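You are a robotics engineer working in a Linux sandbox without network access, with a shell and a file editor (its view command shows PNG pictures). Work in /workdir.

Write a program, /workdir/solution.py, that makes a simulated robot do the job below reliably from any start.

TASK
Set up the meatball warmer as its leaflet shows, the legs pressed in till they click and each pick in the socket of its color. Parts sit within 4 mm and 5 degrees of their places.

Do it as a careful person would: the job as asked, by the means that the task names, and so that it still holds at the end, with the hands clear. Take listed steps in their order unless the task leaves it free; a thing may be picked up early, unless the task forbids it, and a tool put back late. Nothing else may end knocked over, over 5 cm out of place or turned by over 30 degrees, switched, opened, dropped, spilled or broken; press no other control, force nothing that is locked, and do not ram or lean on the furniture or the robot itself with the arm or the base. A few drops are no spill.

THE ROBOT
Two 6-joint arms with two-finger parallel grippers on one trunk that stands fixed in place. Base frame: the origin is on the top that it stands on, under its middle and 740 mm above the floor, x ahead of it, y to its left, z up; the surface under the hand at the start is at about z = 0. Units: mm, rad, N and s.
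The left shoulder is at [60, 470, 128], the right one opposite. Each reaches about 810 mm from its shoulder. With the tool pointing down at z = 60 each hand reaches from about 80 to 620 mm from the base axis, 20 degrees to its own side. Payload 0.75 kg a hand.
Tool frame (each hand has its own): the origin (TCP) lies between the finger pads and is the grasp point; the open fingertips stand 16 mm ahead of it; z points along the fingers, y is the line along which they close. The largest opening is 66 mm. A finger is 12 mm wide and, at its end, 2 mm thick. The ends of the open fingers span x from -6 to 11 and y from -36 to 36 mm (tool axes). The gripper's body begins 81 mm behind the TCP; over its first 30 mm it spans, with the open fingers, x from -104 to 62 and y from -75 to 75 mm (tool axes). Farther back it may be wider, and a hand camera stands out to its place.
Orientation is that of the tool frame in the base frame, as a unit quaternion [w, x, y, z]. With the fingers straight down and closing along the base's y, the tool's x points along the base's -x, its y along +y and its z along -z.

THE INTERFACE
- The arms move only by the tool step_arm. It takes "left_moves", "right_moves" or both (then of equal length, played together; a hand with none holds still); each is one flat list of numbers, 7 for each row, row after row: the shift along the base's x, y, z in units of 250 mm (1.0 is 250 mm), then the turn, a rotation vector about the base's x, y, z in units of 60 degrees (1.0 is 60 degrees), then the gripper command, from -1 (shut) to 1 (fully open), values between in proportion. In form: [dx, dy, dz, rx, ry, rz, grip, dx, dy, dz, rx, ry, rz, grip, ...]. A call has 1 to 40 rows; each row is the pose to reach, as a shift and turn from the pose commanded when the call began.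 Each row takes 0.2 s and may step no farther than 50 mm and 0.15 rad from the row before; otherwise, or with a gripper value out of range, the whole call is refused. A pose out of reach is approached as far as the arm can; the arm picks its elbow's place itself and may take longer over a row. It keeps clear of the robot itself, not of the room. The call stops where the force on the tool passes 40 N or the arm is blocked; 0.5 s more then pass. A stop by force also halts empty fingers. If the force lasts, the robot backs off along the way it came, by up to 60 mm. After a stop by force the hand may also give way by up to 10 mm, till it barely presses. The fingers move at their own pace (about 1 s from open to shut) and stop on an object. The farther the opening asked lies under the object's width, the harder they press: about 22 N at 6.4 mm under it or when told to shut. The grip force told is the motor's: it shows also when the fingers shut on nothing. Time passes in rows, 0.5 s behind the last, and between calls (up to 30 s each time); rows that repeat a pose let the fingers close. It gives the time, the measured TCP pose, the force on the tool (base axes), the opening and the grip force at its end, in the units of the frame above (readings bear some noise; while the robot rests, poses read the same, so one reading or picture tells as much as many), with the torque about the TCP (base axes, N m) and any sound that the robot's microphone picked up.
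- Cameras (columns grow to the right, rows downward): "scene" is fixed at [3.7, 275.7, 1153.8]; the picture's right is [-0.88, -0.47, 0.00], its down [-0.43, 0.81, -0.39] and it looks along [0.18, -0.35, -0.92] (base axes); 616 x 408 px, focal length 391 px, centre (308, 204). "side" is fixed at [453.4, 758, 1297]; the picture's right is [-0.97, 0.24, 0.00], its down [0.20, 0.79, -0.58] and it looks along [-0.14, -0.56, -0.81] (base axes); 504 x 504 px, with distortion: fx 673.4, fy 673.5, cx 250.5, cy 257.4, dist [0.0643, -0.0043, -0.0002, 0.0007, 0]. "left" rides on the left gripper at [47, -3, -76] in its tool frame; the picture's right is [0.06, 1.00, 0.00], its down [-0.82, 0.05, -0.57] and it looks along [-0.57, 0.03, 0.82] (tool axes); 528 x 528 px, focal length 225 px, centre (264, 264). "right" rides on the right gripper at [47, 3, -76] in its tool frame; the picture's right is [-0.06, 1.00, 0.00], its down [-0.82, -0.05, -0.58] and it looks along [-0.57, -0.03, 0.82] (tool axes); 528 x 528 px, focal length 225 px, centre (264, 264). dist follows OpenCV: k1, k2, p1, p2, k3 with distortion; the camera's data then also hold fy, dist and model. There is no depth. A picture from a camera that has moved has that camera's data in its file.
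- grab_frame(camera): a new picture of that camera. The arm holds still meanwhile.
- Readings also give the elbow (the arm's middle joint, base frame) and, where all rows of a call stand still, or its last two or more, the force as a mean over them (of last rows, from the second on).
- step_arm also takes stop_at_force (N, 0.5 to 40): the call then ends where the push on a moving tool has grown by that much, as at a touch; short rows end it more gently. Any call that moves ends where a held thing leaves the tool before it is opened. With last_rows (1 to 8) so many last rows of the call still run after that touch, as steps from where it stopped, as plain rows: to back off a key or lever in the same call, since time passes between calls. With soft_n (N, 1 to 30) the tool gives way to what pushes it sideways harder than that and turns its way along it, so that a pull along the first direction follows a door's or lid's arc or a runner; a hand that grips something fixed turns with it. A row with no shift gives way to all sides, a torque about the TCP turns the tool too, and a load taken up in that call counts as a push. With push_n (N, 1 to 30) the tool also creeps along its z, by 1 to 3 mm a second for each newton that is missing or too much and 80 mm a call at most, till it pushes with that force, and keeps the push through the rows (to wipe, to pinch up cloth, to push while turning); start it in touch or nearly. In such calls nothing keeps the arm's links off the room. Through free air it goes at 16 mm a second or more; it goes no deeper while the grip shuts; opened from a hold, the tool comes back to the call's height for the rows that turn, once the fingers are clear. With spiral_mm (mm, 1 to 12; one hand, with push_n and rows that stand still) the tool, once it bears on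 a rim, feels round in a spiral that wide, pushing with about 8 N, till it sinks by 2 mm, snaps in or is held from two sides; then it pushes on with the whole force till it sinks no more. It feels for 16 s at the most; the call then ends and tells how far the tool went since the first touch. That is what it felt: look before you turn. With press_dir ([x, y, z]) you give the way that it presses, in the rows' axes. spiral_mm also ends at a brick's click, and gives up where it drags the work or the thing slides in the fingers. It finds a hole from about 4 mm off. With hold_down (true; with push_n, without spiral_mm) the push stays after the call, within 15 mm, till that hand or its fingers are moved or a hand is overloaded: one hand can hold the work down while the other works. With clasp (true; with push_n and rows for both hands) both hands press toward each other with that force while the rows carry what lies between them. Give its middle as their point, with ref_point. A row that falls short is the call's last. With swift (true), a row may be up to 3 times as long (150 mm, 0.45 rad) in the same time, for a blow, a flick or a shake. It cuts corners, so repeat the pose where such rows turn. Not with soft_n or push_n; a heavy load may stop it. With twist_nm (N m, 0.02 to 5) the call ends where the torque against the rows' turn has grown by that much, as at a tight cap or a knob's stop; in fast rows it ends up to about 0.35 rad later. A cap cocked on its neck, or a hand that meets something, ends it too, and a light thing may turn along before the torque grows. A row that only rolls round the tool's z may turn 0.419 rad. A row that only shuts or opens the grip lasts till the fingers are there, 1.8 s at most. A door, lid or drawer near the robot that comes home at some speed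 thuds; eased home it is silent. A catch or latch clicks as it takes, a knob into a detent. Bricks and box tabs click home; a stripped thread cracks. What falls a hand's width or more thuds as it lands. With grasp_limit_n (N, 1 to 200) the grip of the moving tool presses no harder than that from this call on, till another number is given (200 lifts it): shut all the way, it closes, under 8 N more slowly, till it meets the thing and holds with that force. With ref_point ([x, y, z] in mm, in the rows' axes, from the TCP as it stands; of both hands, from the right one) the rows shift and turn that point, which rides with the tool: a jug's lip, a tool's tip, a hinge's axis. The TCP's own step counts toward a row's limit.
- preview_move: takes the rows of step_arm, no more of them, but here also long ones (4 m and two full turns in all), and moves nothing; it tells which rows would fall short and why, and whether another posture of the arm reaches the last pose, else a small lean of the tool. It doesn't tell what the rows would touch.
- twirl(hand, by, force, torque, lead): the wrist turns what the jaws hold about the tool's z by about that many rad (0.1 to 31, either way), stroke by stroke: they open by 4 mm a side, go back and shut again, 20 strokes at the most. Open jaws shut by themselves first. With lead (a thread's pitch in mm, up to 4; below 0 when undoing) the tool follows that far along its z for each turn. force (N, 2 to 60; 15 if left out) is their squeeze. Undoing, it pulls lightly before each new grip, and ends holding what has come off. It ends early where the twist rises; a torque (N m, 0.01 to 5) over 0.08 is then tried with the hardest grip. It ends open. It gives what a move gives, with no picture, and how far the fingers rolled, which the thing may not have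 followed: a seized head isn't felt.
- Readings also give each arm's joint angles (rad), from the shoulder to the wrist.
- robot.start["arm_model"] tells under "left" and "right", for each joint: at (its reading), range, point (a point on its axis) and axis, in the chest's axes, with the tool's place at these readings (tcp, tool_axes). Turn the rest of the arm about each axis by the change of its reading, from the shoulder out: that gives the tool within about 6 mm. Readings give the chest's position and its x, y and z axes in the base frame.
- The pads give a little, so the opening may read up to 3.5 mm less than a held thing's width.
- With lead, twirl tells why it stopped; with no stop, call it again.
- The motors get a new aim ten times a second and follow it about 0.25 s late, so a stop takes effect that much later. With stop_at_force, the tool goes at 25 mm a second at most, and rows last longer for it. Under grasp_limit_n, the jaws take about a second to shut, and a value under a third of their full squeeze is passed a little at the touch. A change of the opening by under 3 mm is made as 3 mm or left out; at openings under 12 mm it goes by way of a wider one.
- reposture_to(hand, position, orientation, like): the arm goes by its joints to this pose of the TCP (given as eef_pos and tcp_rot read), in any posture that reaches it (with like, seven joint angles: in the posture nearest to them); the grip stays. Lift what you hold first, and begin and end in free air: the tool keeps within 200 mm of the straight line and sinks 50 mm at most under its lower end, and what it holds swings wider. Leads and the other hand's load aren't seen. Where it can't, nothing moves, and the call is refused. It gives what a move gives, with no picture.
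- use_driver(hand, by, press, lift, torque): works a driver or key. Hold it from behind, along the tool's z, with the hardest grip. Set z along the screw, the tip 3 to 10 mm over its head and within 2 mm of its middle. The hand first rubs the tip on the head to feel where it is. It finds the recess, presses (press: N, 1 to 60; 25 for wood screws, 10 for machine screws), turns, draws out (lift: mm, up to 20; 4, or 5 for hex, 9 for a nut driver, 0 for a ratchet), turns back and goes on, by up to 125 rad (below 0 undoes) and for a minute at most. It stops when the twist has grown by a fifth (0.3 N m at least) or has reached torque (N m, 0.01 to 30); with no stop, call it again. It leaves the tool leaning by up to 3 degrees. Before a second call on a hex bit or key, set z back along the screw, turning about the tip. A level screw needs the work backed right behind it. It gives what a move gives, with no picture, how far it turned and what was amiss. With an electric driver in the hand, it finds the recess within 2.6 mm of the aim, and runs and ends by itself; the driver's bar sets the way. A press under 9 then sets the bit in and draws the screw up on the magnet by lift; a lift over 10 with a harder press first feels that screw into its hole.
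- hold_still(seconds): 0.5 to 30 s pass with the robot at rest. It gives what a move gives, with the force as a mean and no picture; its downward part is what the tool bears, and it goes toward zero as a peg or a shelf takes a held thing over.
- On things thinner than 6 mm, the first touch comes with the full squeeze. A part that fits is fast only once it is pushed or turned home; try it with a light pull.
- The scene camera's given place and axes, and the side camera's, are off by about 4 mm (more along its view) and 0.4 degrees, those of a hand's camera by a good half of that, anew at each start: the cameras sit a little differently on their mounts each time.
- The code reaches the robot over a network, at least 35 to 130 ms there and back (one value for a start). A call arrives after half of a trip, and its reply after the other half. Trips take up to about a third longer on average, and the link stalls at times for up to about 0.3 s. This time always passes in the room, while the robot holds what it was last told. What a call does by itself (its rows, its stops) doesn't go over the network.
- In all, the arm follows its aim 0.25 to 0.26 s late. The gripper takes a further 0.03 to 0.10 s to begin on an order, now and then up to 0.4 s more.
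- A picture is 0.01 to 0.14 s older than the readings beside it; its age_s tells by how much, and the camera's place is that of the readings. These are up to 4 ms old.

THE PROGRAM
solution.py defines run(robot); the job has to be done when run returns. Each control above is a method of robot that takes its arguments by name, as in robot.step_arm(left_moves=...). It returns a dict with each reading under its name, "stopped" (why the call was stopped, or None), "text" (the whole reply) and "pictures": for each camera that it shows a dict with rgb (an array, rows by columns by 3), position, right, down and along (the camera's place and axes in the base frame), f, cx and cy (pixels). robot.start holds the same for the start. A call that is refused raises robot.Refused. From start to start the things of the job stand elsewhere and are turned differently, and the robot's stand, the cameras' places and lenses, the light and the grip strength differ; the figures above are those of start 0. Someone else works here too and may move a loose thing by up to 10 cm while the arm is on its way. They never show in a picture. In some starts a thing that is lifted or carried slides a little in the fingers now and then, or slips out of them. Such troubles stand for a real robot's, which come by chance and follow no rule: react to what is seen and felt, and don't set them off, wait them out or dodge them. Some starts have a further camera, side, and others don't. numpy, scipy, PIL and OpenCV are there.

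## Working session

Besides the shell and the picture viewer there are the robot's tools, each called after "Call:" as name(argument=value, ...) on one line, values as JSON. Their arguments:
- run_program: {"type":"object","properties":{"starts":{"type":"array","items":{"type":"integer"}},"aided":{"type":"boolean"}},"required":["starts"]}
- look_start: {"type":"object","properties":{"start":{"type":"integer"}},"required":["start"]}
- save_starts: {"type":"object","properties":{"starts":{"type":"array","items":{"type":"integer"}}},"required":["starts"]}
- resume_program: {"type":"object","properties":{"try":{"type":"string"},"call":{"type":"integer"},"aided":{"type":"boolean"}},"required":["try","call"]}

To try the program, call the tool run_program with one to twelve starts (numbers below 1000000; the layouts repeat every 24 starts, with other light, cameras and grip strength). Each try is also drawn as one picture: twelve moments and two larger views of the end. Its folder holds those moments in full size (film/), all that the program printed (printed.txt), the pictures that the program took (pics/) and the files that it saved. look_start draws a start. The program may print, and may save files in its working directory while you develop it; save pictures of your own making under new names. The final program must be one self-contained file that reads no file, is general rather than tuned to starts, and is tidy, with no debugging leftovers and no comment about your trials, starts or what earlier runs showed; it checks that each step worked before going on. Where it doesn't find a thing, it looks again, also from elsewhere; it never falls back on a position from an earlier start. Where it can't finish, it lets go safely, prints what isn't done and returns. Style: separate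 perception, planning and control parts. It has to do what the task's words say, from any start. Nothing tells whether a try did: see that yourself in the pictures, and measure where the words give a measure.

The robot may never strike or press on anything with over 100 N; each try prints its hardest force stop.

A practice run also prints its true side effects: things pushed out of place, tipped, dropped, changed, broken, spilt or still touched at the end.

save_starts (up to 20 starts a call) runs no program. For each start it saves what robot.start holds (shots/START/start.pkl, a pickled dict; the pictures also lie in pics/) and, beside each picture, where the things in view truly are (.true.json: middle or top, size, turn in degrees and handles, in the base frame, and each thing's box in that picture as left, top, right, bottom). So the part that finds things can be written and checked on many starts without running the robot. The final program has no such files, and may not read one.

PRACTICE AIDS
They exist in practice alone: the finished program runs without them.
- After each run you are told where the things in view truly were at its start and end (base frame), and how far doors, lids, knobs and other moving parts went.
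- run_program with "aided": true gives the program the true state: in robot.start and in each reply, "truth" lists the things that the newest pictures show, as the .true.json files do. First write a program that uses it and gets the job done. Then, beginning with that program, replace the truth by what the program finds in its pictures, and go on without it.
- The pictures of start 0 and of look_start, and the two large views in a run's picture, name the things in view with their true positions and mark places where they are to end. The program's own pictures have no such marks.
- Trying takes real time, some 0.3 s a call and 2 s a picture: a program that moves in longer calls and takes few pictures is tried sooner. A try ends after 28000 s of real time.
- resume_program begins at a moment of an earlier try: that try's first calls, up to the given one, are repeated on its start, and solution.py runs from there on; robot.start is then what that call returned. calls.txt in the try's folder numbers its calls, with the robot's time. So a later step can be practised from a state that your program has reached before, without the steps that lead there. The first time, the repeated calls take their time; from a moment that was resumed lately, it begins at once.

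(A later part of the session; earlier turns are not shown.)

```bash
cd /workdir; cat src/c_vision.py
```

```text
# --------------------------------------------------------------------------------------------
# Perception: pictures and model fitting
# --------------------------------------------------------------------------------------------

def camera_pose(picture):
    """Where a picture's camera is said to be."""
    u, _, v = np.linalg.svd(np.array([picture["right"], picture["down"], picture["along"]], float).T)
    return pose(picture["position"], u @ v)


class View:
    """A picture with the pose of its camera and the part of it that is free to use."""
    DIRECTIONS = 8

    def __init__(self, picture, camera=None):
        self.rgb = np.asarray(picture["rgb"])
        self.camera = camera_pose(picture) if camera is None else camera
        self.focal = np.array([picture["f"], picture.get("fy", picture["f"])])
        self.centre = np.array([picture["cx"], picture["cy"]]) - 0.5
        self.distortion = picture.get("dist")
        self.tone = cv2.GaussianBlur(np.sqrt(self.rgb.astype(np.float32) + 8), (0, 0), 0.7)
        self.free = np.zeros(self.rgb.shape[:2], np.uint8)
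        self.free[3:-3, 3:-3] = 1
        self.grey = np.ones(3)
        self.blockers = []
        self.side = self.joints = self.tool = None     # of the arm that carries the camera
        self.correction = pose()                       # from where the arm was thought to be
        self._edge_maps = None

    def correct(self, correction):
        self.camera, self.tool, self.correction = (correction @ frame for frame in
                                                   (self.camera, self.tool, self.correction))

    def project(self, points):
        local = (np.asarray(points, float) - self.camera[:3, 3]) @ self.camera[:3, :3]
        flat = local[..., :2] / np.maximum(local[..., 2:], 1e-3)
        if self.distortion is not None:
            square = (flat * flat).sum(-1, keepdims=True)
            flat = flat * (1 + self.distortion[0] * square + self.distortion[1] * square**2)
        return np.clip(flat * self.focal + self.centre, -5000, 5000)

    def index(self, pixels):
        height, width = self.free.shape
        whole = np.rint(pixels).astype(int)
        return np.clip(whole[..., 1], 0, height - 1), np.clip(whole[..., 0], 0, width - 1)

    def sees(self, points):
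        """Which points lie in the free part of the picture, behind none of the known things."""
        seen = self.free[self.index(self.project(points))] > 0
        for shape, frame in self.blockers:
            back = inverse(frame)
            seen &= ~shape.hides(apply(back, points), apply(back, self.camera[:3, 3]), -0.8)
        return seen

    def mask_fingers(self, opening):
        for side in (-1, 1):
            tip = [[10, -1, 17], [-3, -1, 17], [-29, 5, -53], [17, 19, -20], [-29, 30, -53], [23, 30, -40]]
            root = [[x, y, z] for x in (-28, 26) for y in (6, 45) for z in (-45, -70)]
            for corners in (tip, root):
                points = apply(self.tool, (np.array(corners) + [0, opening / 2, 0]) * [1, side, 1])
                cv2.fillConvexPoly(self.free, cv2.convexHull(self.project(points).astype(np.int32)), 0)

    def colours(self, points):
        """The colours at these points, as shares of those of the board's grey top."""
        return (np.maximum(self.tone[self.index(self.project(points))]**2 - 8, 0) + 3) / self.grey

    def tones(self, pixels):
        """The smoothed picture, read at a table of points between its pixels."""
        pixels = pixels.astype(np.float32)
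        return cv2.remap(self.tone, pixels[..., 0], pixels[..., 1], cv2.INTER_CUBIC, borderMode=cv2.BORDER_REPLICATE)

    def edge_maps(self):
        """Per direction, how near each pixel is to an edge that runs across it."""
        if self._edge_maps is None:
            soft = cv2.GaussianBlur(self.tone, (0, 0), 0.8)
            across, down = cv2.Sobel(soft, -1, 1, 0) / 8, cv2.Sobel(soft, -1, 0, 1) / 8
            maps = []
            for angle in np.arange(self.DIRECTIONS) * np.pi / self.DIRECTIONS:
                slope = np.linalg.norm(across * float(np.cos(angle)) + down * float(np.sin(angle)), axis=2)
                near = cv2.dilate(slope**2 / (slope**2 + 0.1), np.ones((2, 2)))
                maps.append(cv2.GaussianBlur(near, (0, 0), 1.3) * self.free)
            self._edge_maps = np.array(maps)
        return self._edge_maps

    def outline(self, shape, frame):
        """A shape's edge samples with their pixels and their normals in the picture."""
        samples = shape.edges(apply(inverse(frame), self.camera[:3, 3]))
        points = apply(frame, samples[:, :3])
        pixels = self.project(points)
        tangents = unit(self.project(points + 0.1 * samples[:, 3:6] @ frame[:3, :3].T) - pixels)
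        return samples, pixels, np.c_[-tangents[:, 1], tangents[:, 0]]

    def match(self, shape, frame, reach):
        """For each sample in sight, the likeliest edge within reach pixels along its normal."""
        samples, pixels, normals = self.outline(shape, frame)
        seen = self.sees(apply(frame, samples[:, :3]))
        samples, pixels, normals = samples[seen], pixels[seen], normals[seen]
        if not seen.any():
            return Matches(self, samples[:, :3], pixels, normals, np.zeros(0), np.zeros(0))
        steps = np.arange(-reach - 0.5, reach + 0.6, 0.5)
        lines, tangents = pixels[:, None] + steps[:, None] * normals[:, None], normals[:, None, ::-1] * [1, -1]
        profile = sum(self.tones(lines + aside * tangents) for aside in (-1, 0, 1)) / 3
        steps, slope = steps[1:-1], profile[:, 2:] - profile[:, :-2]
        strength = np.where(samples[:, 6:] * slope.sum(2) > 0, 0, np.linalg.norm(slope, axis=2))
        peak = np.zeros(strength.shape, bool)
        peak[:, 1:-1] = (strength[:, 1:-1] >= strength[:, :-2]) & (strength[:, 1:-1] > strength[:, 2:])
        merit = peak * strength / (strength + 1) * np.exp(-(steps / reach)**2)
        row, best = np.arange(len(merit)), np.clip(merit.argmax(1), 1, len(steps) - 2)
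        before, at, after = (strength[row, best + k] for k in (-1, 0, 1))
        miss = steps[best] + 0.25 * np.clip((before - after) / (before - 2 * at + after - 1e-9), -1, 1)
        weight = peak[row, best] * at**2 / (at**2 + 0.2)
        return Matches(self, samples[:, :3], pixels + miss[:, None] * normals, normals, weight, miss)


@dataclass
class Matches:
    view: View
    points: np.ndarray
    pixels: np.ndarray
    normals: np.ndarray
    weights: np.ndarray
    misses: np.ndarray

    def linearise(self, frame):
        """Misses in pixels, and how they change with a twist of the frame."""
        points = apply(frame, self.points)
        pixels = self.view.project(points)
        slope = np.stack([((self.view.project(points + 0.05 * axis) - pixels) * self.normals).sum(1) / 0.05
                          for axis in frame[:3, :3].T], axis=1)
        return ((pixels - self.pixels) * self.normals).sum(1), np.c_[slope, np.cross(self.points, slope)]


@dataclass
class Fit:
    frame: np.ndarray
    score: float              # the share of the edges in sight that were found
    information: np.ndarray


def spread(shift, turn):
    """A covariance of twists from standard deviations in mm and in degrees."""
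    return np.diag(np.r_[np.broadcast_to(shift, 3), np.broadcast_to(turn, 3) * DEG]**2)


def about(pivot, twists):
    """Twists of a frame, from twists given in a pivot frame that rides on it."""
    shifts, turns = twists[:, :3] @ pivot[:3, :3].T, twists[:, 3:] @ pivot[:3, :3].T
    return np.c_[shifts + np.cross(pivot[:3, 3], turns), turns]


def refine(views, shape, frame, prior, covariance, reaches=(5, 3, 2, 2)):
    """Moves a shape onto the edges near it, held back by a prior pose."""
    stiffness = np.linalg.inv(covariance)
    information = np.zeros((6, 6))
    for reach in reaches:
        matches = [view.match(shape, frame, reach) for view in views]
        for _ in range(3):
            miss, slope = (np.concatenate(parts) for parts in zip(*(m.linearise(frame) for m in matches)))
            weight = np.concatenate([m.weights for m in matches]) / (1 + (4 * miss / reach)**2) * 4 / reach
            information = slope.T @ (weight[:, None] * slope)
            pull = slope.T @ (weight * miss) + stiffness @ to_twist(inverse(prior) @ frame)
            frame = frame @ from_twist(-np.linalg.solve(information + stiffness, pull))
    matches = [view.match(shape, frame, 2) for view in views]
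    seen = sum(len(m.weights) for m in matches)
    found = sum((m.weights * np.exp(-m.misses**2)).sum() for m in matches)
    return Fit(frame, found / (seen + 4), information)


def rough_scores(views, shape, frame, twists):
    """How well a shape lies on edges at many poses near one frame."""
    turns = Rotation.from_rotvec(twists[:, 3:]).as_matrix()
    total, count = np.zeros(len(twists)), np.zeros(len(twists))
    expected = 0
    for view in views:
        samples, _, normals = view.outline(shape, frame)
        keep = np.linspace(0, len(samples) - 1, min(len(samples), 160)).astype(int)
        direction = np.rint(heading(normals[keep].T) / np.pi * view.DIRECTIONS).astype(int) % view.DIRECTIONS
        points = samples[keep, :3] @ turns.transpose(0, 2, 1) + twists[:, None, :3]
        index = view.index(view.project(apply(frame, points)))
        total += view.edge_maps()[(direction, *index)].sum(1)
        count += view.free[index].sum(1)
        expected += len(keep)
    return total / (count + 0.15 * expected)


def track(views, shape, prior, covariance, tries=1500, starts=4, pivot=pose()):
    """The best fit of a shape within the given uncertainty round a pose."""
    random = np.random.default_rng(0)
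    root = about(pivot, np.linalg.cholesky(covariance).T)
    covariance = root.T @ root
    twists = random.normal(size=(tries, 6)) @ root
    for scale in (0.35, 0.15, 0):
        best = twists[np.argsort(-rough_scores(views, shape, prior, twists))[:16]]
        twists = np.repeat(best, 30, axis=0) + scale * random.normal(size=(480, 6)) @ root
    frames = [prior] + [prior @ from_twist(twist) for twist in best[::16 // starts]]
    fits = [refine(views, shape, frame, prior, covariance) for frame in frames]
    stiffness = np.linalg.inv(covariance)

    def merit(fit):
        away = to_twist(inverse(prior) @ fit.frame)
        return fit.score - 0.002 * away @ stiffness @ away
    return max(fits, key=merit)


def tip_pixel(view, frame):
    """Where a pick's thin shaft ends in a picture, looked for along the line that it is thought to lie on."""
    heights = np.arange(60, -60, -0.5)
    axis = apply(frame, np.outer(heights, UP))
    aside = unit(np.cross(frame[:3, 2], axis[0] - view.camera[:3, 3]))

    def ridge(stray):
        offsets = np.array([-2.1, -0.6, 0, 0.6, 2.1])[:, None] + stray * (1 - heights / 90)
        left, *inner, right = view.tones(view.project(axis + offsets[..., None] * aside))
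        contrast = np.maximum(((inner - left) * (inner - right)).sum(-1), 0).max(0)
        return contrast / (contrast + 0.4)

    shaft = max(map(ridge, np.arange(-2.5, 2.6, 0.25)), key=lambda values: values[heights > 0].sum())
    ends = np.convolve(shaft, np.r_[np.full(6, -0.7 / 6), np.full(50, 1 / 50)], "valid")
    tips = heights[50:50 + len(ends)] + 2.5
    best = np.argmax(ends - 0.25 * tips**2 / (tips**2 + 36))
    return view.project(apply(frame, UP * tips[best] * (ends[best] > 0.55)))


# --------------------------------------------------------------------------------------------
# Perception: calibration of the arms against the board
# --------------------------------------------------------------------------------------------

class Calibration:
    """The board's pose and the errors of both arms, from all hand pictures of the board.

    The unknowns are the board's x, y and yaw and, for each arm, six joint offsets, a shift of the
    hand and a turn of the camera on it.
    """
    ARM_SPREAD = np.r_[np.array([1.2, 0.4, 0.4, 3, 3, 3]) * DEG, 0.7, 0.7, 0.7, np.full(3, 0.15 * DEG)]
    SPREAD = np.r_[10, 10, 1.5 * DEG, ARM_SPREAD, ARM_SPREAD]
    SLICES = {"left": slice(3, 15), "right": slice(15, 27)}
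    NOISE = spread(0.25, 0.07)

    def __init__(self, mounts):
        self.said_mounts, self.mounts = dict(mounts), dict(mounts)
        self.prior, self.values = np.zeros(len(self.SPREAD)), np.zeros(len(self.SPREAD))
        self.covariance = np.diag(self.SPREAD**2)
        self.sightings = []

    def expect_board(self, board):
        self.prior[:3] = self.values[:3] = *board[:2, 3], heading(board[:, 0])

    def fit_mount(self, side, pictures, readings):
        """Finds where the camera sits on the hand from the open fingers in its pictures."""
        said = from_twist(np.mean([to_twist(inverse(tool) @ camera_pose(picture))
                                   for picture, tool in zip(pictures, readings)], axis=0))
        fingers = track([View(picture, said) for picture in pictures], finger_shape(MAX_OPENING), pose(),
                        spread(3, 0.02), starts=2)
        self.said_mounts[side], self.mounts[side] = said, inverse(fingers.frame) @ said

    def view(self, side, picture, opening):
        """A hand camera's picture at its true pose."""
        joints = solve_joints(side, camera_pose(picture) @ inverse(self.said_mounts[side]))
        view = View(picture, self.camera(side, joints))
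        view.side, view.joints, view.tool = side, joints, self.tool(side, joints)
        view.mask_fingers(opening)
        return view

    def learn(self, view):
        """Looks for the board in a hand camera's view and, if it is there, learns from it."""
        fit = track([view], BOARD, self.board(), self._board_uncertainty(view.side, view.joints), tries=4000)
        if fit.score > 0.5:
            self._add(view.side, view.joints, inverse(view.camera) @ fit.frame, fit.information)
        return fit.score > 0.5

    def board(self, values=None):
        x, y, yaw = (self.values if values is None else values)[:3]
        return pose([x, y, 0], rot_z(yaw))

    def tool(self, side, joints, values=None):
        """The true pose of the tool at these joint readings."""
        errors = (self.values if values is None else values)[self.SLICES[side]]
        return forward(side, joints + errors[:6]) @ pose(errors[6:9])

    def joints(self, side, tool):
        """The joint readings at which the tool truly has this pose."""
        errors = self.values[self.SLICES[side]]
        return solve_joints(side, tool @ pose(-errors[6:9])) - errors[:6]

    def camera(self, side, joints, values=None):
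        errors = (self.values if values is None else values)[self.SLICES[side]]
        return self.tool(side, joints, values) @ self.mounts[side] @ pose(axes=rotation(errors[9:]))

    def _board_uncertainty(self, side, joints):
        """The covariance of where the board appears to a hand camera."""
        def appears(values):
            return inverse(self.camera(side, joints, values)) @ self.board(values)
        back = inverse(appears(self.values))
        slope = np.array([to_twist(back @ appears(self.values + step)) / step.sum()
                          for step in np.diag(self.SPREAD * 1e-3)]).T
        return slope @ self.covariance @ slope.T + 4 * self.NOISE

    def _add(self, side, joints, seen, information):
        """Takes in the board's pose as seen in a camera's frame."""
        error = np.linalg.inv(information + 1e-6 * np.eye(6)) + self.NOISE
        self.sightings.append((side, joints, inverse(seen), np.linalg.cholesky(np.linalg.inv(error)).T))
        result = least_squares(self._misses, self.values, x_scale=self.SPREAD, loss="soft_l1", f_scale=2.5,
                               max_nfev=8)
        self.values, self.covariance = result.x, np.linalg.inv(result.jac.T @ result.jac)

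    def _misses(self, values):
        board = self.board(values)
        misses = [weight @ to_twist(back @ inverse(self.camera(side, joints, values)) @ board)
                  for side, joints, back, weight in self.sightings]
        return np.concatenate([(values - self.prior) / self.SPREAD, *misses])
```

```bash
cd /workdir; cat src/d_scene.py
```

```text
# --------------------------------------------------------------------------------------------
# Perception: what is where
# --------------------------------------------------------------------------------------------

@dataclass(eq=False)
class Colour:
    """Ranges of hue (degrees), saturation and brightness (the board's top has 1)."""
    name: str
    hue: tuple = (-40, 320)
    saturation: tuple = (0, 1)
    brightness: tuple = (0.4, 9)

    def fits(self, colours):
        hsv = cv2.cvtColor(colours.reshape(1, -1, 3).astype(np.float32), cv2.COLOR_RGB2HSV)[0]
        hsv[:, 0] = (hsv[:, 0] + 40) % 360 - 40
        low, high = np.array([self.hue, self.saturation, self.brightness]).T
        return ((hsv >= low) & (hsv <= high)).all(1).reshape(colours.shape[:-1])

    def share(self, views, points):
        """For sets of points, the share of their sightings that have this colour."""
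        hits, seen = 0, 0.25 * points.shape[-2]
        for view in views:
            free = view.free[view.index(view.project(points))] > 0
            hits, seen = hits + (self.fits(view.colours(points)) & free).sum(-1), seen + free.sum(-1)
        return hits / seen


RED = Colour("red", (-12, 11), (0.33, 1))
PALETTE = [RED, Colour("orange", (13, 28), (0.5, 1), (1.2, 9)), Colour("yellow", (37, 60), (0.42, 1)),
           Colour("green", (95, 145), (0.2, 1)), Colour("blue", (205, 245), (0.25, 1)),
           Colour("white", saturation=(0, 0.18), brightness=(1.85, 9))]
BROWN = Colour("brown", (12, 28), (0.56, 1), (0.3, 9))
WAX = Colour("cream", (15, 70), (0.04, 0.25), (1.4, 9))
ENAMEL = Colour("cream", (25, 60), (0.1, 0.38), (0.7, 9))
DARK = Colour("dark", saturation=(0, 0.3), brightness=(0.25, 1.1))

UPRIGHT = pose()


def lying(height):
    return pose([0, 0, height], rot_y(90 * DEG))


def axis_points(bottom, top):
    return np.c_[np.zeros((9, 2)), np.roll(np.linspace(bottom, top, 9), -4)]


@dataclass(eq=False)
class Kind:
    name: str
    shape: Shape
    symmetry: int          # how many turns about its axis leave it the same; 0 if it is round
    patch: np.ndarray      # points that show its colour
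    halo: np.ndarray       # points round them that don't
    rests: tuple           # how it can lie on level ground, the likeliest way first

    def alike(self, frame):
        """The poses that can't be told from this one."""
        return [turned(frame, angle) for angle in np.arange(0, 360, 360 / (self.symmetry or 24)) * DEG]


CUPS = Kind("candle cup", CUP, 0, disc_points(12, (5, 15), 6), disc_points(12, (33,)), (UPRIGHT,))
TEA_LIGHTS = Kind("tea light", TEA_LIGHT, 0, disc_points(20.6, (6, 14), 6), disc_points(20.6, (28,)), (UPRIGHT,))
LEGS = Kind("leg", LEG, 0, axis_points(16, 52), disc_points(34, (15,)), (UPRIGHT, lying(7.3)))
RINGS = Kind("pot ring", RING, 3, disc_points(9, (51,), 16), disc_points(9, (30, 72)), (UPRIGHT,))
POTS = Kind("pot", POT, 2, disc_points(68, (25, 49)), disc_points(68, (66,)), (UPRIGHT,))
LIDS = Kind("lid", LID, 0, disc_points(12, (40, 53)), disc_points(9, (68,)), (UPRIGHT,))
PICKS = Kind("pick", PICK, 4, axis_points(80, 120), np.r_[disc_points(100, (14,), 6), [[0, 0, 66], [0, 0, 133]]],
             (lying(5.7),))


@dataclass(eq=False)
class Part:
    kind: Kind
    colour: Colour
    frame: np.ndarray = None     # None while its place is not known
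    placed: bool = False
    guesses: list = field(default_factory=list)        # poses near which to look for it once it is lost
    mishaps: Counter = field(default_factory=Counter)  # per grasp

    def __str__(self):
        return f"{self.colour.name} {self.kind.name}" if self.kind is PICKS else self.kind.name

    @property
    def centre(self):
        return apply(self.frame, self.kind.shape.centre)


TABLE = Shape(boxes=[((-300, -900, -50), (900, 900, 0))])
BOARD_SOLID = Shape(tubes=[(*seat, 24.4, 26.5, BOARD_TOP, 24.3) for seat in CUP_SEATS],
                    boxes=[((*-BOARD_HALF, 0), (*BOARD_HALF, BOARD_TOP))])
SOCKETS = Shape(tubes=BOARD.tubes)
TRAY_SOLID = Shape(boxes=[((*-TRAY_HALF, 0), (*TRAY_HALF, TRAY_TOP)),
                          ((TRAY_HALF[0] - 6, -TRAY_HALF[1], 0), (*TRAY_HALF, 24))])
# The leaflet and the walls, in the board's frame.
RIGHT_WALL = -624.0
LEAFLET = Shape(boxes=[((200, -215, 0), (350, 215, 480))])
ROBOT_BODY = Shape(tubes=[(0, 0, 0, 60, 0, 900)] + [(x, y, 0, radius, 0, top) for x, y, _ in SHOULDERS.values()
                                                    for radius, top in ((92, 45), (65, 170))])
WALLS = Shape(boxes=[((-900, -900, 0), (900, RIGHT_WALL, 900)), ((380, -900, 0), (900, 900, 900))])
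UNSURVEYED = Shape(boxes=[((0, -700, 0), (700, 700, 95))])


def grid(*ranges):
    return np.stack(np.meshgrid(*(np.arange(*limits, dtype=float) for limits in ranges)), -1).reshape(-1, len(ranges))


def places_round(point):
    return point[:2] + grid((-140, 141, 4), (-140, 141, 4))


def best_fit(fits):
    """Of pairs of a pose and its merit, the best."""
    return max(fits, key=lambda fit: fit[1])


def fit_flat(views, shape, outline, centre, places):
    """The best fit of a level thing, tried at places (x, y, degrees) round a frame."""
    twists = np.c_[places[:, :2], np.zeros((len(places), 3)), places[:, 2] * DEG]
    best = twists[np.argsort(-rough_scores(views, outline, centre, twists))[:12]]
    fits = [refine(views, shape, frame, frame, spread([8, 8, 0.1], [0.01, 0.01, 3]), (3, 2, 2))
            for frame in (centre @ from_twist(twist) for twist in best)]
    return max(fits, key=lambda fit: fit.score)


def find_board(view):
    """The board's rough pose, from a picture of the whole table."""
    return fit_flat([view], BOARD, Shape(BOARD.lines[:4]), pose([330, 0, 0]),
                    grid((-120, 120, 6), (-220, 220, 6), (-12, 13, 3)))


def find_tray(views, board, outward):
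    """The tray on one side of the board."""
    return fit_flat(views, TRAY, TRAY, board @ pose([0, 300 * outward, 0]),
                    grid((-60, 61, 4), (-60, 61, 4), (-8, 9, 1.5)))


def board_grey(views, board):
    """The colour that the board's bare top has in one camera's views."""
    points = apply(board, [[x, y, BOARD_TOP] for x in (-45, -25, 40, 70) for y in (-85, -70, 70, 85)])
    return np.median(np.vstack([(view.colours(points) * view.grey)[view.sees(points)] for view in views]), axis=0)


def socket_colours(views, board):
    """Which colour of the palette each pick socket has."""
    tops = [apply(board, disc_points(PICK_SOCKET_TOP, (6.5,)) + [*seat, 0]) for seat in PICK_SEATS]
    shares = np.array([colour.share(views, np.array(tops)) for colour in PALETTE])
    return {PALETTE[row]: PICK_SEATS[column] for row, column in zip(*linear_sum_assignment(-shares))}


class Scene:
    """What is known of the table."""
    PLACES = grid((40, 600, 4), (-640, 640, 4))
    LEAST_MERIT, GOOD_MERIT = 0.3, 0.4

    def __init__(self, calibration):
        self.calibration = calibration
        self.trays = []
        self.parts = ([Part(POTS, ENAMEL), Part(LIDS, RED), Part(RINGS, DARK)]
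                      + [Part(kind, colour) for kind, colour in [(CUPS, BROWN), (TEA_LIGHTS, WAX)] * 2]
                      + [Part(LEGS, DARK) for _ in LEG_SEATS] + [Part(PICKS, colour) for colour in PALETTE])

    @property
    def board(self):
        return self.calibration.board()

    def others(self, without=None):
        return [(part.kind.shape, part.frame) for part in self.parts
                if part is not without and part.frame is not None]

    def obstacles(self, without=None):
        return ([(shape, self.board) for shape in (BOARD_SOLID, SOCKETS, LEAFLET, WALLS)]
                + [(shape, pose()) for shape in (TABLE, ROBOT_BODY)]
                + ([(TRAY_SOLID, tray) for tray in self.trays] or [(UNSURVEYED, pose())]) + self.others(without))

    def ground(self, places):
        """The height of the table, a tray or the board at these places."""
        heights = np.zeros(len(places))
        for frame, half, top in [(self.board, BOARD_HALF, BOARD_TOP)] + [(t, TRAY_HALF, TRAY_TOP) for t in self.trays]:
            heights[(np.abs((places - frame[:2, 3]) @ frame[:2, :2]) < half).all(1)] = top
        return heights

    def on_the_flat(self, kind, frame, margin):
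        """Whether a part is wholly over the table or wholly over a tray."""
        outline = apply(frame, kind.shape.skin)[:, :2]
        heights = self.ground(np.vstack([outline + step for step in spread_round(margin, 4)]))
        return heights.min() == heights.max() < BOARD_TOP

    def at_rest(self, kind, frame):
        """The nearest pose in which a part lies level on the ground."""
        up, rest = max(((option[:3, :3] @ rest[2, :3], rest) for option in kind.alike(frame) for rest in kind.rests),
                       key=lambda option: option[0][2])
        mark = apply(frame, kind.patch[0])
        height = self.ground(mark[None, :2])[0] + apply(rest, kind.patch[0])[2]
        return pose([*mark[:2], height], swing(up, UP)) @ shifted(frame, -mark)

    def register(self, view, held=()):
        """Corrects the pose of a view from over the board by what it shows of the board."""
        view.blockers = self.others() + list(held)
        fit = track([view], BOARD, self.board, spread(0.7, 0.2), tries=400, starts=2,
                    pivot=inverse(self.board) @ view.tool)
        if fit.score > 0.4:
            view.correct(self.board @ inverse(fit.frame))

    def measure(self, part, views, frame, doubt, pivot=None):
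        """Fits a part near a pose; gives the fitted pose and the share of its edges that showed.

        The doubt is about the pivot, or else about the part's centre in the base's axes.
        """
        self._block(views, part)
        shape = part.kind.shape
        fit = track(views, shape, frame, doubt, tries=800, starts=2,
                    pivot=pose(shape.centre, frame[:3, :3].T) if pivot is None else pivot)
        return fit.frame, fit.score

    def identify(self, part, views, rough):
        """Like measure, for a part whose pose is known only roughly."""
        kind, shape = part.kind, part.kind.shape
        turn = 5 if shape.radius > 50 else 7
        leans = np.array([np.r_[0, 0, 0, *lean, 0] for lean in spread_round(2.5 * turn * DEG, 8)])
        seeds = [rough @ from_twist(twist) for twist in about(pose(shape.centre), leans)]
        self._block(views, part)
        seeds = [rough] + self._likeliest(shape, views, seeds)[:2]
        frame, merit = best_fit(self.measure(part, views, seed, spread(3.5, turn)) for seed in seeds)
        if kind.symmetry and tilt_of(frame) < 1:
            half = np.pi / kind.symmetry
            frame = max((turned(frame, angle) for angle in np.arange(-half, half, 3 * DEG)),
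                        key=lambda option: rough_scores(views, shape, option, np.zeros((1, 6)))[0])
            frame, merit = self.measure(part, views, frame, spread(2, 2))
        if tilt_of(frame) > 1 or self.on_the_flat(kind, frame, 1):
            doubt = spread([3, 3, 0.7], [0.05, 0.05, turn])
            level = best_fit(self.measure(part, views, self.at_rest(kind, seed), doubt) for seed in (rough, frame))
            if level[1] > merit - 0.08:
                return level
        return frame, merit

    def follow_in_hand(self, part, view, frame, pads, by_tip):
        """Like measure, for a part that may have slid between the fingers' pads or turned about them."""
        def pivoted(x, y):
            return pads @ pose(axes=rotation([x * DEG, y * DEG, 0])) @ inverse(pads) @ frame

        def fitted(seed, shift, turn):
            return self.measure(part, [view], seed, spread(shift, turn), inverse(seed) @ pads)

        # A pick turns in line with the camera, where only its tip shows by how much.
        pitch = 0.3 if part.kind is PICKS else 6
        if by_tip and view.sees(frame[None, :3, 3])[0]:
            tip = tip_pixel(view, frame)
            frame = min((pivoted(0, turn) for turn in np.arange(-30, 30, 0.25)),
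                        key=lambda option: np.linalg.norm(view.project(option[:3, 3]) - tip))
        kept = fitted(frame, [0.7, 0.4, 0.7], [0.8, min(pitch, 1.2), 0.8])
        slid = [] if by_tip else [fitted(frame, [3, 0.6, 3], [2, pitch, 2])]
        if part.kind is not PICKS and max(kept[1], slid[0][1]) < self.GOOD_MERIT:
            seeds = [pivoted(*turn) for turn in grid((-30, 31, 6), (-30, 31, 6))]
            slid += [fitted(seed, 3, 4) for seed in self._likeliest(part.kind.shape, [view], seeds)[:4]]
        return best_fit([kept] + [fit for fit in slid if fit[1] > max(kept[1] + 0.04, self.GOOD_MERIT)])

    def search(self, part, views, places, rests):
        """Looks for a part at these places and where it is guessed; gives its pose, or None."""
        self._block(views, part)
        found = [(None, self.LEAST_MERIT)]
        for frame in part.guesses + [frame for rest in rests for frame in self._suspects(part, views, places, rest)]:
            frame, merit = self.identify(part, views, frame)
            if self._vacant(part, frame):
                support = min(1, len(self.showing(part, views, frame)) / 2)
                found.append((frame, merit * support * np.sqrt(self.colour_share(part, views, frame))))
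        return best_fit(found)[0]

    def still_there(self, part, views):
        """Whether a part shows where it is thought to be; true also where it is out of sight."""
        views = self.showing(part, views, part.frame)
        return not views or self.measure(part, views, part.frame, spread(1.2, 1.2))[1] > self.LEAST_MERIT

    def refresh(self, views, beside):
        """Looks for the loose parts beside one, if they are no longer where they were."""
        for part in self.parts:
            if (part is not beside and not part.placed and part.frame is not None
                    and np.linalg.norm(part.centre - beside.centre) < 200 and not self.still_there(part, views)):
                frame = self.search(part, views, places_round(part.centre), part.kind.rests)
                part.frame = part.frame if frame is None else frame

    def colour_share(self, part, views, frame):
        """How much of a part shows its colour; the sides of a standing pick are too shaded to tell."""
        if part.kind is PICKS and tilt_of(frame) < 1:
            return 1.0
        return part.colour.share(views, apply(frame, part.kind.patch))

    def showing(self, part, views, frame):
        """The views that have a good part of it in sight, from nearby."""
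        self._block(views, part)
        points = apply(frame, part.kind.patch)
        return [view for view in views if view.sees(points).mean() > 0.5
                and np.linalg.norm(points[0] - view.camera[:3, 3]) < 480]

    def _block(self, views, part):
        for view in views:
            view.blockers = self.others(part) + [(SOCKETS, self.board)]

    def _vacant(self, part, frame):
        """Whether the part could be there, without reaching into anything."""
        points = apply(frame, np.r_[part.kind.patch, part.kind.shape.skin])
        centre = apply(frame, part.kind.shape.centre)
        return all((shape.distance(apply(inverse(other), points)) < -depth).mean() < 0.08
                   and np.linalg.norm(apply(other, shape.centre) - centre) > 5
                   for things, depth in ((self.others(part), 1.5), (self.obstacles(part), 6))
                   for shape, other in things)

    def _suspects(self, part, views, places, rest):
        """The poses at which the part's colour and edges show best."""
        kind = part.kind
        patch, halo = apply(rest, kind.patch), apply(rest, kind.halo)
        marks = np.c_[places, self.ground(places) + patch[0, 2]]
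        marks = marks[part.colour.share(views, marks[:, None]) > 0.3]
        for shape, frame in self.obstacles(part):
            marks = marks[shape.distance(apply(inverse(frame), marks)) > 24 * (shape is LEAFLET)]
        options, headings = [], np.arange(0, 360, 360 if abs(rest[2, 2]) > 0.9 else 15) * DEG
        for angle in headings if len(marks) else []:
            inside, outside = (marks[:, None] + (points - patch[0]) @ rot_z(angle).T for points in (patch, halo))
            contrast = part.colour.share(views, inside) - 0.6 * part.colour.share(views, outside)
            for _ in range(4 + 36 // len(headings)):
                best = contrast.argmax()
                options.append((contrast[best], pose(marks[best], rot_z(angle)) @ shifted(rest, -patch[0])))
                contrast[np.linalg.norm(marks - marks[best], axis=1) < 16] = -1
        options.sort(key=lambda option: -option[0])
        options = list(islice(((frame, contrast) for contrast, frame in options if contrast > 0.15
                               and self._vacant(part, frame) and self.showing(part, views, frame)), 30))
        return self._likeliest(kind.shape, views, *zip(*options))[:4] if options else []

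    @staticmethod
    def _likeliest(shape, views, frames, weights=1):
        """The frames, in the order of how well the shape lies on edges near them."""
        twists = about(pose(shape.centre), np.random.default_rng(0).normal(size=(200, 6)) @ spread(3, 5)**0.5)
        scores = np.array([rough_scores(views, shape, frame, twists).max() for frame in frames]) * weights
        return [frames[index] for index in np.argsort(-scores)]
```

```bash
cd /workdir; cat src/e_planning.py
```

```text
# --------------------------------------------------------------------------------------------
# Planning
# --------------------------------------------------------------------------------------------

SIDES = ("left", "right")
OTHER_SIDE = {"left": "right", "right": "left"}
OUTWARD = {"left": 1, "right": -1}
FOREARM_SHAPE = Shape(tubes=[(0, 0, 0, 40, -30, FOREARM)])
FOREARM_SPHERES = np.array([[0, 0, z, 36] for z in range(0, 301, 50)])
LINE_OF_SIGHT = unit(np.array([-0.09, 0, 1]))    # through the middle of a hand camera's free field
FAR = 40.0


class Trouble(Exception):
    """A step did not go as planned."""


class NoWay(Trouble):
    """An arm can't get to where it is wanted."""


@dataclass(eq=False)
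class Grasp:
    tool: np.ndarray     # in the part's frame
    width: float
    hover: float         # how far the hand comes down onto it
    cost: float = 0.0
    margin: float = 6.0  # between the part and each finger on the way down
    blind: bool = False  # the hand camera can't see the end that goes into the seat

    @property
    def opening(self):
        return self.width + 2 * self.margin


def pinch(middle, lowest, lean, radius=0.0, yaw=0.0):
    """A tool pose whose pads centre on a height and whose tips reach down to another.

    The fingers close along a line through the part's axis, on a spot at this radius from it.
    """
    depth = (middle - lowest - 5 * abs(np.sin(lean * DEG))) / np.cos(lean * DEG)
    return (pose(axes=rot_z(yaw * DEG)) @ pose([0, radius, middle], tool_axes(0, lean * DEG))
            @ pose([0.085 * depth - 3.6, 0, depth - 16.2]))


def rim_grasps(middle, lowest, radius, yaws, width, hover, leans):
    return [Grasp(pinch(middle, lowest, lean, radius * side, yaw + 90 * side), width, hover, abs(lean - 10) / 60)
            for side, yaw, lean in product((-1, 1), yaws, leans)]


def lying_grasp(width, along, lean, yaw, roll=0, **options):
    """A grasp across a lying rod; with yaw 0 the rod's foot is on the hand camera's side."""
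    depth = max(width / 2 - 1.8, 3.5) - abs(roll) / 20
    tool = pose([0, 0, along], rot_z(roll * DEG) @ rot_y(-90 * DEG)) @ pinch(0.8, -depth, lean, yaw=yaw)
    return Grasp(tool, width, 30, **options)


GRASPS = {
    CUPS: [Grasp(pinch(10.5, 6, lean), 45.6, 26, abs(lean - 5) / 40 + (6 - margin) / 6, margin)
           for lean in (-25, -12, 0, 12, 25) for margin in (6, 3.5)],
    TEA_LIGHTS: [Grasp(pinch(16.5, 11.5, lean), 37.8, 26, abs(lean - 5) / 40 + (6 - margin) / 6, margin)
                 for lean in (-25, -12, 0, 12, 25) for margin in (6, 3.5)],
    LEGS: [Grasp(pinch(40, 28, lean), 14.6, 54, abs(lean - 12) / 30) for lean in (0, 12, 24)]
    + [lying_grasp(14.6, 46, lean, 0, cost=2) for lean in (-44, -35)]
    + [lying_grasp(14.6, 40, lean, 0, blind=True) for lean in (-15, 10, 35)],
    RINGS: rim_grasps(5.5, 1.8, 51.3, (30, 45, 60, 75, 90), 17.8, 28, (-10, 0, 10, 20, 30)),
    POTS: rim_grasps(58, 45, 56.4, (45, 60, 75, 90, 105, 120, 135), 2.8, 42, (-10, 0, 10, 20, 30)),
    LIDS: [Grasp(pinch(36, 27, lean), 27.6, 34, abs(lean - 25) / 60) for lean in (10, 25, 40)],
    PICKS: [lying_grasp(11.4, 88, lean, 0, cost=(lean + 44) / 10) for lean in (-44, -38)]
    + [lying_grasp(11.4, 92, lean, yaw, cost=abs(lean - 10) / 60, blind=True)
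       for lean, yaw in product((-20, 0, 20, 40), (0, 180))],
}
# For rods that have fallen into a tight spot.
RESCUE_GRASPS = {
    kind: [lying_grasp(width, along, lean, yaw, roll, cost=abs(lean) / 60 + abs(roll) / 20, margin=3.5, blind=True)
           for (width, along), lean, yaw, roll in product(spots, (-45, -25, 0, 25, 45), (0, 180), (0, -20, 20))]
    for kind, spots in ((LEGS, [(14.6, along) for along in (20, 38, 55)]),
                        (PICKS, [(3, 20), (3, 42), (3, 64), (11.4, 82), (11.4, 100), (11.4, 117)]))
}
# The fingertips stand on a leg's shoulder, with its pin between them.
PRESS_GRASPS = [Grasp(pinch(66, 63, lean), 6.6, 22, abs(lean) / 4, margin=2.2) for lean in (0, 8)]


@dataclass
class Seat:
    """Where a part is to be set down."""
    frame: np.ndarray
    depth: float = 0.0      # how far it sinks in from where it first meets the seat
    proud: float = 0.0      # how far it stays above the seat until it is pressed in
    final: bool = True

    def error(self, kind, frame):
        """How far a pose is off, as the largest share of what is allowed."""
        nearest = min(kind.alike(self.frame), key=lambda option: np.linalg.norm(option - frame))
        turn = np.arccos(min(1, frame[:3, 2] @ nearest[:3, 2]))
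        if kind.symmetry and kind is not PICKS:
            turn = np.linalg.norm(to_twist(inverse(nearest) @ frame)[3:])
        # A pick leans as far as its socket lets it, so it is judged at the socket's mouth.
        mark, lean = (UP * 26, 8) if kind is PICKS else (kind.shape.centre, 4)
        shift = apply(frame, mark) - apply(nearest, mark)
        return max(np.hypot(*shift[:2]) / 3.2, abs(shift[2]) / 2, turn / (lean * DEG))


@dataclass
class Move:
    grasp: Grasp
    start: np.ndarray    # the part's poses
    end: np.ndarray
    cost: float

    @property
    def hover(self):
        tool = self.start @ self.grasp.tool
        return shifted(tool, way_up(tool) * self.grasp.hover)


def dots(points):
    """Spheres of no size."""
    return np.c_[points, np.zeros(len(points))]


def loaded_spheres(width, shape, frame):
    """The hand's spheres, and points for a part that it holds."""
    return np.r_[hand_spheres(width), dots(apply(frame, shape.skin))]


def way_up(tool):
    """The direction nearest to up in which the fingers slide past what lies between them."""
    return unit(UP - tool[2, 1] * tool[:3, 1])


def gaps_to(tools, spheres, obstacles):
    """The gap between spheres that ride on the tool and each obstacle, at each tool pose."""
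    tools = np.array(tools)
    points = (spheres[:, :3] @ tools[:, :3, :3].transpose(0, 2, 1) + tools[:, None, :3, 3]).reshape(-1, 3)
    radii = np.tile(spheres[:, 3], len(tools))
    gaps = np.full((len(obstacles), len(points)), FAR)
    for row, (shape, frame) in zip(gaps, obstacles):
        near = np.linalg.norm(points - apply(frame, shape.centre), axis=1) < shape.radius + radii + FAR
        if near.any():
            row[near] = np.minimum(shape.distance(apply(inverse(frame), points[near])) - radii[near], FAR)
    return gaps.reshape(len(obstacles), len(tools), -1).min(2)


def clearance(tools, spheres, obstacles):
    return gaps_to(tools, spheres, obstacles).min(0)


def forearm_gaps(side, joints, obstacles):
    things = [obstacle for obstacle in obstacles if obstacle[0] is not ROBOT_BODY]
    return clearance([forearm_frame(side, angles) for angles in joints], FOREARM_SPHERES, things)


class Planner:
    """Chooses grasps, viewpoints and routes that the arms reach and that touch nothing."""
    TRAVEL_GAP = 14.0
    AWKWARD = 12.0

    def __init__(self, scene, calibration, arms):
        self.scene, self.calibration, self.arms = scene, calibration, arms
        self.random = np.random.default_rng(0)

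    def obstacles(self, side, without=None):
        other = self.arms[OTHER_SIDE[side]]
        return self.scene.obstacles(without) + [(hand_shape(MAX_OPENING), other.tool),
                                                (FOREARM_SHAPE, forearm_frame(other.side, other.joints))]

    def room(self, side, tool):
        """How far a pose keeps the joints from their limits, the arm from the trunk and the elbow from the wall."""
        joints, board = self.calibration.joints(side, tool), self.scene.board
        elbow = SHOULDERS[side] + rot_z(joints[0])[:, 0] * UPPER_ARM[2] * np.sin(joints[1])
        return min(joint_room(joints), 2 * (WAIST_INWARD + joints[0] * OUTWARD[side]),
                   ((elbow - board[:3, 3]) @ board[:3, 1] - RIGHT_WALL - 45) / 100)

    def handholds(self, side, part, frame, grasp):
        """The ways to have a grasp on a part at a pose, as (cost, the part's pose), the cheapest first."""
        options, tools = [], []
        for option in part.kind.alike(frame):
            tool = option @ grasp.tool
            way = [shifted(tool, way_up(tool) * height) for height in (0, 10, grasp.hover, grasp.hover + 35)]
            room = min(self.room(side, way[0]), self.room(side, way[2])) if tool[2, 2] < -0.2 else 0
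            if room > 0.03:
                turn = wrap(heading(-tool[:3, 0]) - heading(tool[:3, 3] - SHOULDERS[side]))
                options.append((0.14 / room + 0.12 * abs(turn), option))
                tools += way
        if not options:
            return []
        obstacles = self.scene.obstacles(part)
        gaps = gaps_to(tools, hand_spheres(grasp.opening), obstacles).reshape(len(obstacles), -1, 4).min(2)
        if gaps.min(0).max() < 0.3:
            return []
        joints = [self.calibration.joints(side, tool) for tool in tools[::4]]
        gaps = np.vstack([gaps, forearm_gaps(side, joints, obstacles) - 5]).T
        return sorted(((cost + (1.5 / (gap + 0.5)).sum(), option) for (cost, option), gap in zip(options, gaps)
                       if gap.min() > 0.3), key=lambda option: option[0])

    def moves(self, side, part, start, seat, grasps=None):
        """The ways for one arm to take a part from a pose to a seat, the cheapest first."""
        moves = []
        for grasp in grasps or GRASPS[part.kind]:
            takes = self.handholds(side, part, start, grasp)
            puts = self.handholds(side, part, seat.frame, grasp) if takes else []
            extra = grasp.cost + 2 * part.mishaps[grasp] + self.AWKWARD * (grasp.blind and seat.final)
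            moves += [Move(grasp, frame, puts[0][1], extra + cost + puts[0][0]) for cost, frame in takes[:8:2] if puts]
        return sorted(moves, key=lambda move: move.cost)

    def plan(self, part, seat, working, grasps=None):
        """An arm, its ways to move a part, and where to: the seat, or a place to take it anew from."""
        options = [(moves[0].cost + 0.5 * (side != working), side, moves, seat) for side in SIDES
                   if (moves := self.moves(side, part, part.frame, seat, grasps))]
        if not grasps and not any(cost < self.AWKWARD for cost, *_ in options):
            options += self._detours(part, seat, GRASPS[part.kind])
        if not grasps and not options:
            options += self._detours(part, seat, RESCUE_GRASPS.get(part.kind, []))
        for _, side, moves, target in sorted(options, key=lambda option: option[0]):
            moves = list(islice((move for move in moves[:12] if grasps or self._has_route(side, part, move)), 4))
            if moves:
                return side, moves, target
        raise Trouble(f"no grasp takes the {part} to its place")

    def _detours(self, part, seat, grasps):
        """Options that lay the part down somewhere, for the same or the other arm to take it anew."""
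        puts = {side: [grasp for grasp in GRASPS[part.kind]
                       if not grasp.blind and self.handholds(side, part, seat.frame, grasp)] for side in SIDES}
        for first in SIDES:
            holds = [(grasp.cost + 2 * part.mishaps[grasp] + options[0][0], grasp) for grasp in grasps
                     if (options := self.handholds(first, part, part.frame, grasp))]
            takes = [grasp for _, grasp in sorted(holds, key=lambda hold: hold[0])[:10]]
            for second in (side for side in SIDES if takes and puts[side]):
                for rest in self.stopovers(part, (second, puts[second]), (first, takes)):
                    there = self.moves(first, part, part.frame, rest, takes)
                    onward = self.moves(second, part, rest.frame, seat)
                    if any(self._has_route(second, part, move) for move in onward[:2]):
                        yield there[0].cost + onward[0].cost + 3, first, there, rest

    def _has_route(self, side, part, move):
        start, end = (raised(frame @ move.grasp.tool, 25) for frame in (move.start, move.end))
        spheres = loaded_spheres(move.grasp.width, part.kind.shape, inverse(move.grasp.tool))
        return any(self.routes(side, start, end, spheres, self.scene.obstacles(part)))

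    def stopovers(self, part, *hands):
        """Free places to lay a part at which each hand (side, grasps) has one of its grasps, the handiest first."""
        def rated(spots):
            return [(cost, spot) for spot in spots if (cost := self._unhandiness(part, spot, hands)) < np.inf]

        def handiest(options):
            return sorted(options, key=lambda option: option[0])[:5]

        options = []
        for _ in range(60):
            if len(options) < 15:
                options += rated(self.random.uniform((130, -450, -np.pi), (500, 450, np.pi), (1000, 3)))
        options = handiest(options)
        for scale in (1, 0.7, 0.4):
            options = [handiest([option] + rated(option[1] + scale * self.random.normal(0, (12, 15, 0.2), (30, 3))))[0]
                       for option in options]
        return [Seat(self._laid(part.kind, spot), final=False) for _, spot in handiest(options)]

    def _laid(self, kind, spot):
        """A part's pose when it lies with its middle on a spot (x, y, heading)."""
        rest = kind.rests[-1]
        return (pose([*spot[:2], self.scene.ground(spot[None, :2])[0]], rot_z(spot[2]))
                @ shifted(rest, -apply(rest, kind.shape.centre) * [1, 1, 0]))

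    def _unhandiness(self, part, spot, hands):
        """What it costs the hands to have a part on a spot; infinite unless the spot is level, free and in reach."""
        if any(np.linalg.norm(spot[:2] - SHOULDERS[side][:2]) > 680 for side, _ in hands):
            return np.inf
        frame = self._laid(part.kind, spot)
        if not self.scene.on_the_flat(part.kind, frame, 10):
            return np.inf
        total = 0
        for side, grasps in hands:
            total += min((grasp.cost + cost for grasp in grasps
                          for cost, _ in self.handholds(side, part, frame, grasp)), default=np.inf)
            if total == np.inf:
                return total
        return total if clearance([frame], dots(part.kind.shape.skin), self.scene.others(part)) > 20 else np.inf

    def routes(self, side, start, end, spheres, obstacles, floor=0):
        """Lists of strokes (up, across and down) from one pose to another that stay clear, the plainest first."""
        ends = np.array([start, end])
        end_gaps = clearance(ends, spheres, obstacles)
        least_room = min(0, self.room(side, start), self.room(side, end)) - 0.03
        # Near its ends a route may keep as close to things as it would high above them, or at last as they do.
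        allowances = clearance([raised(tool, 200) for tool in ends], spheres, obstacles), end_gaps
        for beside, (heights, sweep) in product(allowances, self._sweeps(side, ends[:, 2, 3].min(), floor)):
            over_start, over_end = (raised(tool, max(0, height - tool[2, 3])) for tool, height in zip(ends, heights))
            if min(self.room(side, over_start), self.room(side, over_end)) < least_room:
                continue
            strokes = [straight(start, over_start), sweep(over_start, over_end), straight(over_end, end)]
            up, across, down = ([stroke(0)] + waypoints(stroke, 25, 0.2) for stroke in strokes)
            away = np.linalg.norm(np.array(across)[:, None, :2, 3] - ends[:, :2, 3], axis=2)
            needed = np.r_[np.full(len(up), min(end_gaps[0] - 1.5, 4)),
                           np.minimum((beside - 1.5 + 0.2 * away).min(1), self.TRAVEL_GAP),
                           np.full(len(down), min(end_gaps[1] - 1.5, 4))]
            tools = up + across + down
            if (all(self.room(side, tool) > least_room for tool in across[::2])
                    and (clearance(tools, spheres, obstacles) > needed).all()
                    and self._arm_follows(side, tools, obstacles)):
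                yield strokes

    def viewpoints(self, side, target, distance, obstacles, cost):
        """Tool poses that show a point to the hand camera, the cheapest first."""
        radial = heading(target - SHOULDERS[side])
        offset = self.calibration.mounts[side][:3, 3] + distance * LINE_OF_SIGHT
        options = []
        for turn, lean in product(np.arange(-120, 121, 30) * DEG, np.arange(-30, 61, 15) * DEG):
            axes = tool_axes(radial + turn, lean)
            tool = pose(target - axes @ offset, axes)
            room = self.room(side, tool)
            if room > 0.05:
                options.append((cost(tool) + 0.15 * abs(turn) + max(0, 0.25 - room), tool))
        tools = [tool for _, tool in sorted(options, key=lambda option: option[0])]
        gaps = clearance(tools, hand_spheres(MAX_OPENING), obstacles) if tools else []
        return [tool for tool, gap in zip(tools, gaps) if gap > 20
                and forearm_gaps(side, [self.calibration.joints(side, tool)], obstacles) > 12]

    def _arm_follows(self, side, tools, obstacles):
        """Whether the joints run smoothly through these poses, and the forearm stays clear."""
        joints = [self.calibration.joints(side, tool) for tool in tools]
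        gaps = forearm_gaps(side, joints, obstacles)
        return np.abs(np.diff(joints, axis=0)).max() < 0.55 and gaps.min() > min(10, gaps[0] - 2, gaps[-1] - 2)

    def _sweeps(self, side, lowest, floor):
        """Ways across with the heights of their ends: straight, by the joints, and then ever wider bows."""
        def by_joints(start, end, bow=0.0):
            first, last = (self.calibration.joints(side, tool) for tool in (start, end))
            return lambda share: self.calibration.tool(side, first + share * (last - first)
                                                       + bow * np.sin(np.pi * share))

        heights = lowest + np.array([0, 12, 25, 40, 60, 85, 115, 150, 200, 260])
        for levels in (heights[heights >= floor], heights[heights < floor]):
            for sweep, height in product((straight, by_joints), levels):
                yield (height, height), sweep
        for width in np.linspace(0.3, 1, 150):
            bow = width * self.random.normal([0, -0.15, 0, 0, 0, 0], [0.15, 0.2, 0.25, 0.2, 0.3, 0.2])
            yield lowest + 160 * width * self.random.random(2), partial(by_joints, bow=bow)
```

```bash
cd /workdir; cat src/f_control.py
```

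```text
# --------------------------------------------------------------------------------------------
# Control
# --------------------------------------------------------------------------------------------

def reading_pose(reading, side):
    w, x, y, z = reading[f"{side}_tcp_rot"]
    return pose(reading[f"{side}_eef_pos"], Rotation.from_quat([x, y, z, w]).as_matrix())


class Arm:
    """Moves one tool to true poses, in spite of the friction and the sag of its joints.

    Friction makes each joint trail its aim by a fixed slack, so the aim is put ahead by that much
    whenever a joint has to move. What remains is taken up by reckoning the aim anew from the readings.
    """
    SAG = np.array([0, 0.45, 0.45, 0, 0, 0]) * DEG
    LEAST_MOVE = 0.04 * DEG
    FAST, CARRYING, SLOW = (34, 0.12), (24, 0.09), (5, 0.03)

    def __init__(self, robot, side, calibration):
        self.robot, self.side, self.calibration = robot, side, calibration
        self.reading = robot.start
        self.aim = self.joints + self.SAG
        self.opening = MAX_OPENING

    @property
    def joints(self):
        return solve_joints(self.side, reading_pose(self.reading, self.side))

    @property
    def tool(self):
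        return self.calibration.tool(self.side, self.joints)

    @property
    def width(self):
        return self.reading[f"{self.side}_width"]

    @property
    def push(self):
        return np.linalg.norm(self.reading[f"{self.side}_force"])

    @property
    def heard_click(self):
        return any(sound in str(self.reading.get("heard")) for sound in ("snap", "click"))

    def slack(self, joints):
        reach = np.linalg.norm((forward(self.side, joints)[:3, 3] - SHOULDERS[self.side])[:2])
        return np.array([0.12, np.clip(0.0014 * reach, 0.3, 0.75), 0.36, 0.13, 0.15, 0.14]) * DEG

    def follow(self, strokes, pace, rest=0, touching=False):
        """Runs along strokes; touching says that the tool may be held back at their end."""
        tools = [tool for stroke in strokes for tool in waypoints(stroke, *pace)]
        aims, moved, lead = self._aims(tools)
        self._play(aims + aims[-1:] * rest)
        if not touching:
            joints, slack = self.joints, self.slack(self.joints)
            reckoned = np.where(moved, joints + lead, np.clip(self.aim, joints - slack, joints + slack))
            self.aim = self.aim + (1 if len(aims) > 5 else 0.7) * (reckoned - self.aim)

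    def go(self, tool, touching=False):
        self.follow([straight(self.tool, tool)], self.SLOW, touching=touching)

    def home_in(self, target, way, point, tolerance):
        """Comes down a line to a pose in shrinking steps, till a point of the tool is near enough to the line."""
        for attempt in range(3):
            if attempt or (self.tool[:3, 3] - target[:3, 3]) @ way > 12:
                self.go(shifted(target, way * (8 + 3 * attempt)))
            for height in (4, 2.4, 1.4, 0.6, 0, -0.4):
                self.go(shifted(target, way * height))
                miss = np.linalg.norm(np.cross(apply(self.tool, point) - apply(target, point), way))
                if height < 3 and miss < tolerance:
                    return
            if miss < 1.6 * tolerance:
                return

    def relax(self):
        """Ends any push of the tool on what it touches."""
        self._play([self.joints])

    def grip(self, opening):
        self.opening = min(opening, MAX_OPENING)
        self._play([self.aim])

    def preview(self, strokes):
        """What the robot says about following these strokes."""
        tools = [tool for stroke in strokes for tool in waypoints(stroke, 80, 0.4)] or [self.tool]
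        try:
            return self.robot.preview_move(**self._rows([self.calibration.joints(self.side, tool)
                                                         for tool in tools[-40:]]))["text"]
        except self.robot.Refused:
            return ""

    def picture(self):
        return self.robot.grab_frame(camera=self.side)["pictures"][self.side]

    def _aims(self, tools):
        anchor = self.joints
        lead, moved, aims = self.aim - anchor, np.zeros(6, bool), [self.aim]
        for tool in tools:
            goal = self.calibration.joints(self.side, tool)
            moves = np.abs(goal - anchor) > self.LEAST_MOVE
            lead = np.where(moves, np.sign(goal - anchor) * self.slack(goal), lead)
            anchor, moved = np.where(moves, goal, anchor), moved | moves
            steps = steps_between(self._commanded(aims[-1]), self._commanded(anchor + lead), 46, 0.14)
            aims += list(np.linspace(aims[-1], anchor + lead, int(steps) + 2)[1:])
        return aims[1:] or aims, moved, lead

    def _commanded(self, aim):
        return forward(self.side, aim - self.SAG)

    def _rows(self, aims):
        start, turn, rows = self._commanded(self.aim), np.zeros(3), []
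        for tool in map(self._commanded, aims):
            before, turn = turn, rotation_vector(tool[:3, :3] @ start[:3, :3].T)
            if np.linalg.norm(turn - before) > np.pi:      # past half a turn: keep on the same way round
                turn -= 2 * np.pi * unit(turn)
            rows += [*(tool[:3, 3] - start[:3, 3]) / 250, *turn / (60 * DEG), 2 * self.opening / MAX_OPENING - 1]
        return {f"{self.side}_moves": [float(value) for value in rows]}

    def _play(self, aims):
        for batch in np.array_split(aims, (len(aims) + 39) // 40):
            try:
                self.reading = self.robot.step_arm(**self._rows(batch))
            except self.robot.Refused as refusal:
                raise Trouble(f"the {self.side} arm refused a move ({refusal})") from refusal
            self.aim = batch[-1]
            if self.reading["stopped"] or "out of reach" in self.reading["text"]:
                self.aim = self.joints + self.SAG
                raise Trouble(f"the {self.side} arm was stopped ({self.reading['stopped'] or 'out of reach'})")
```

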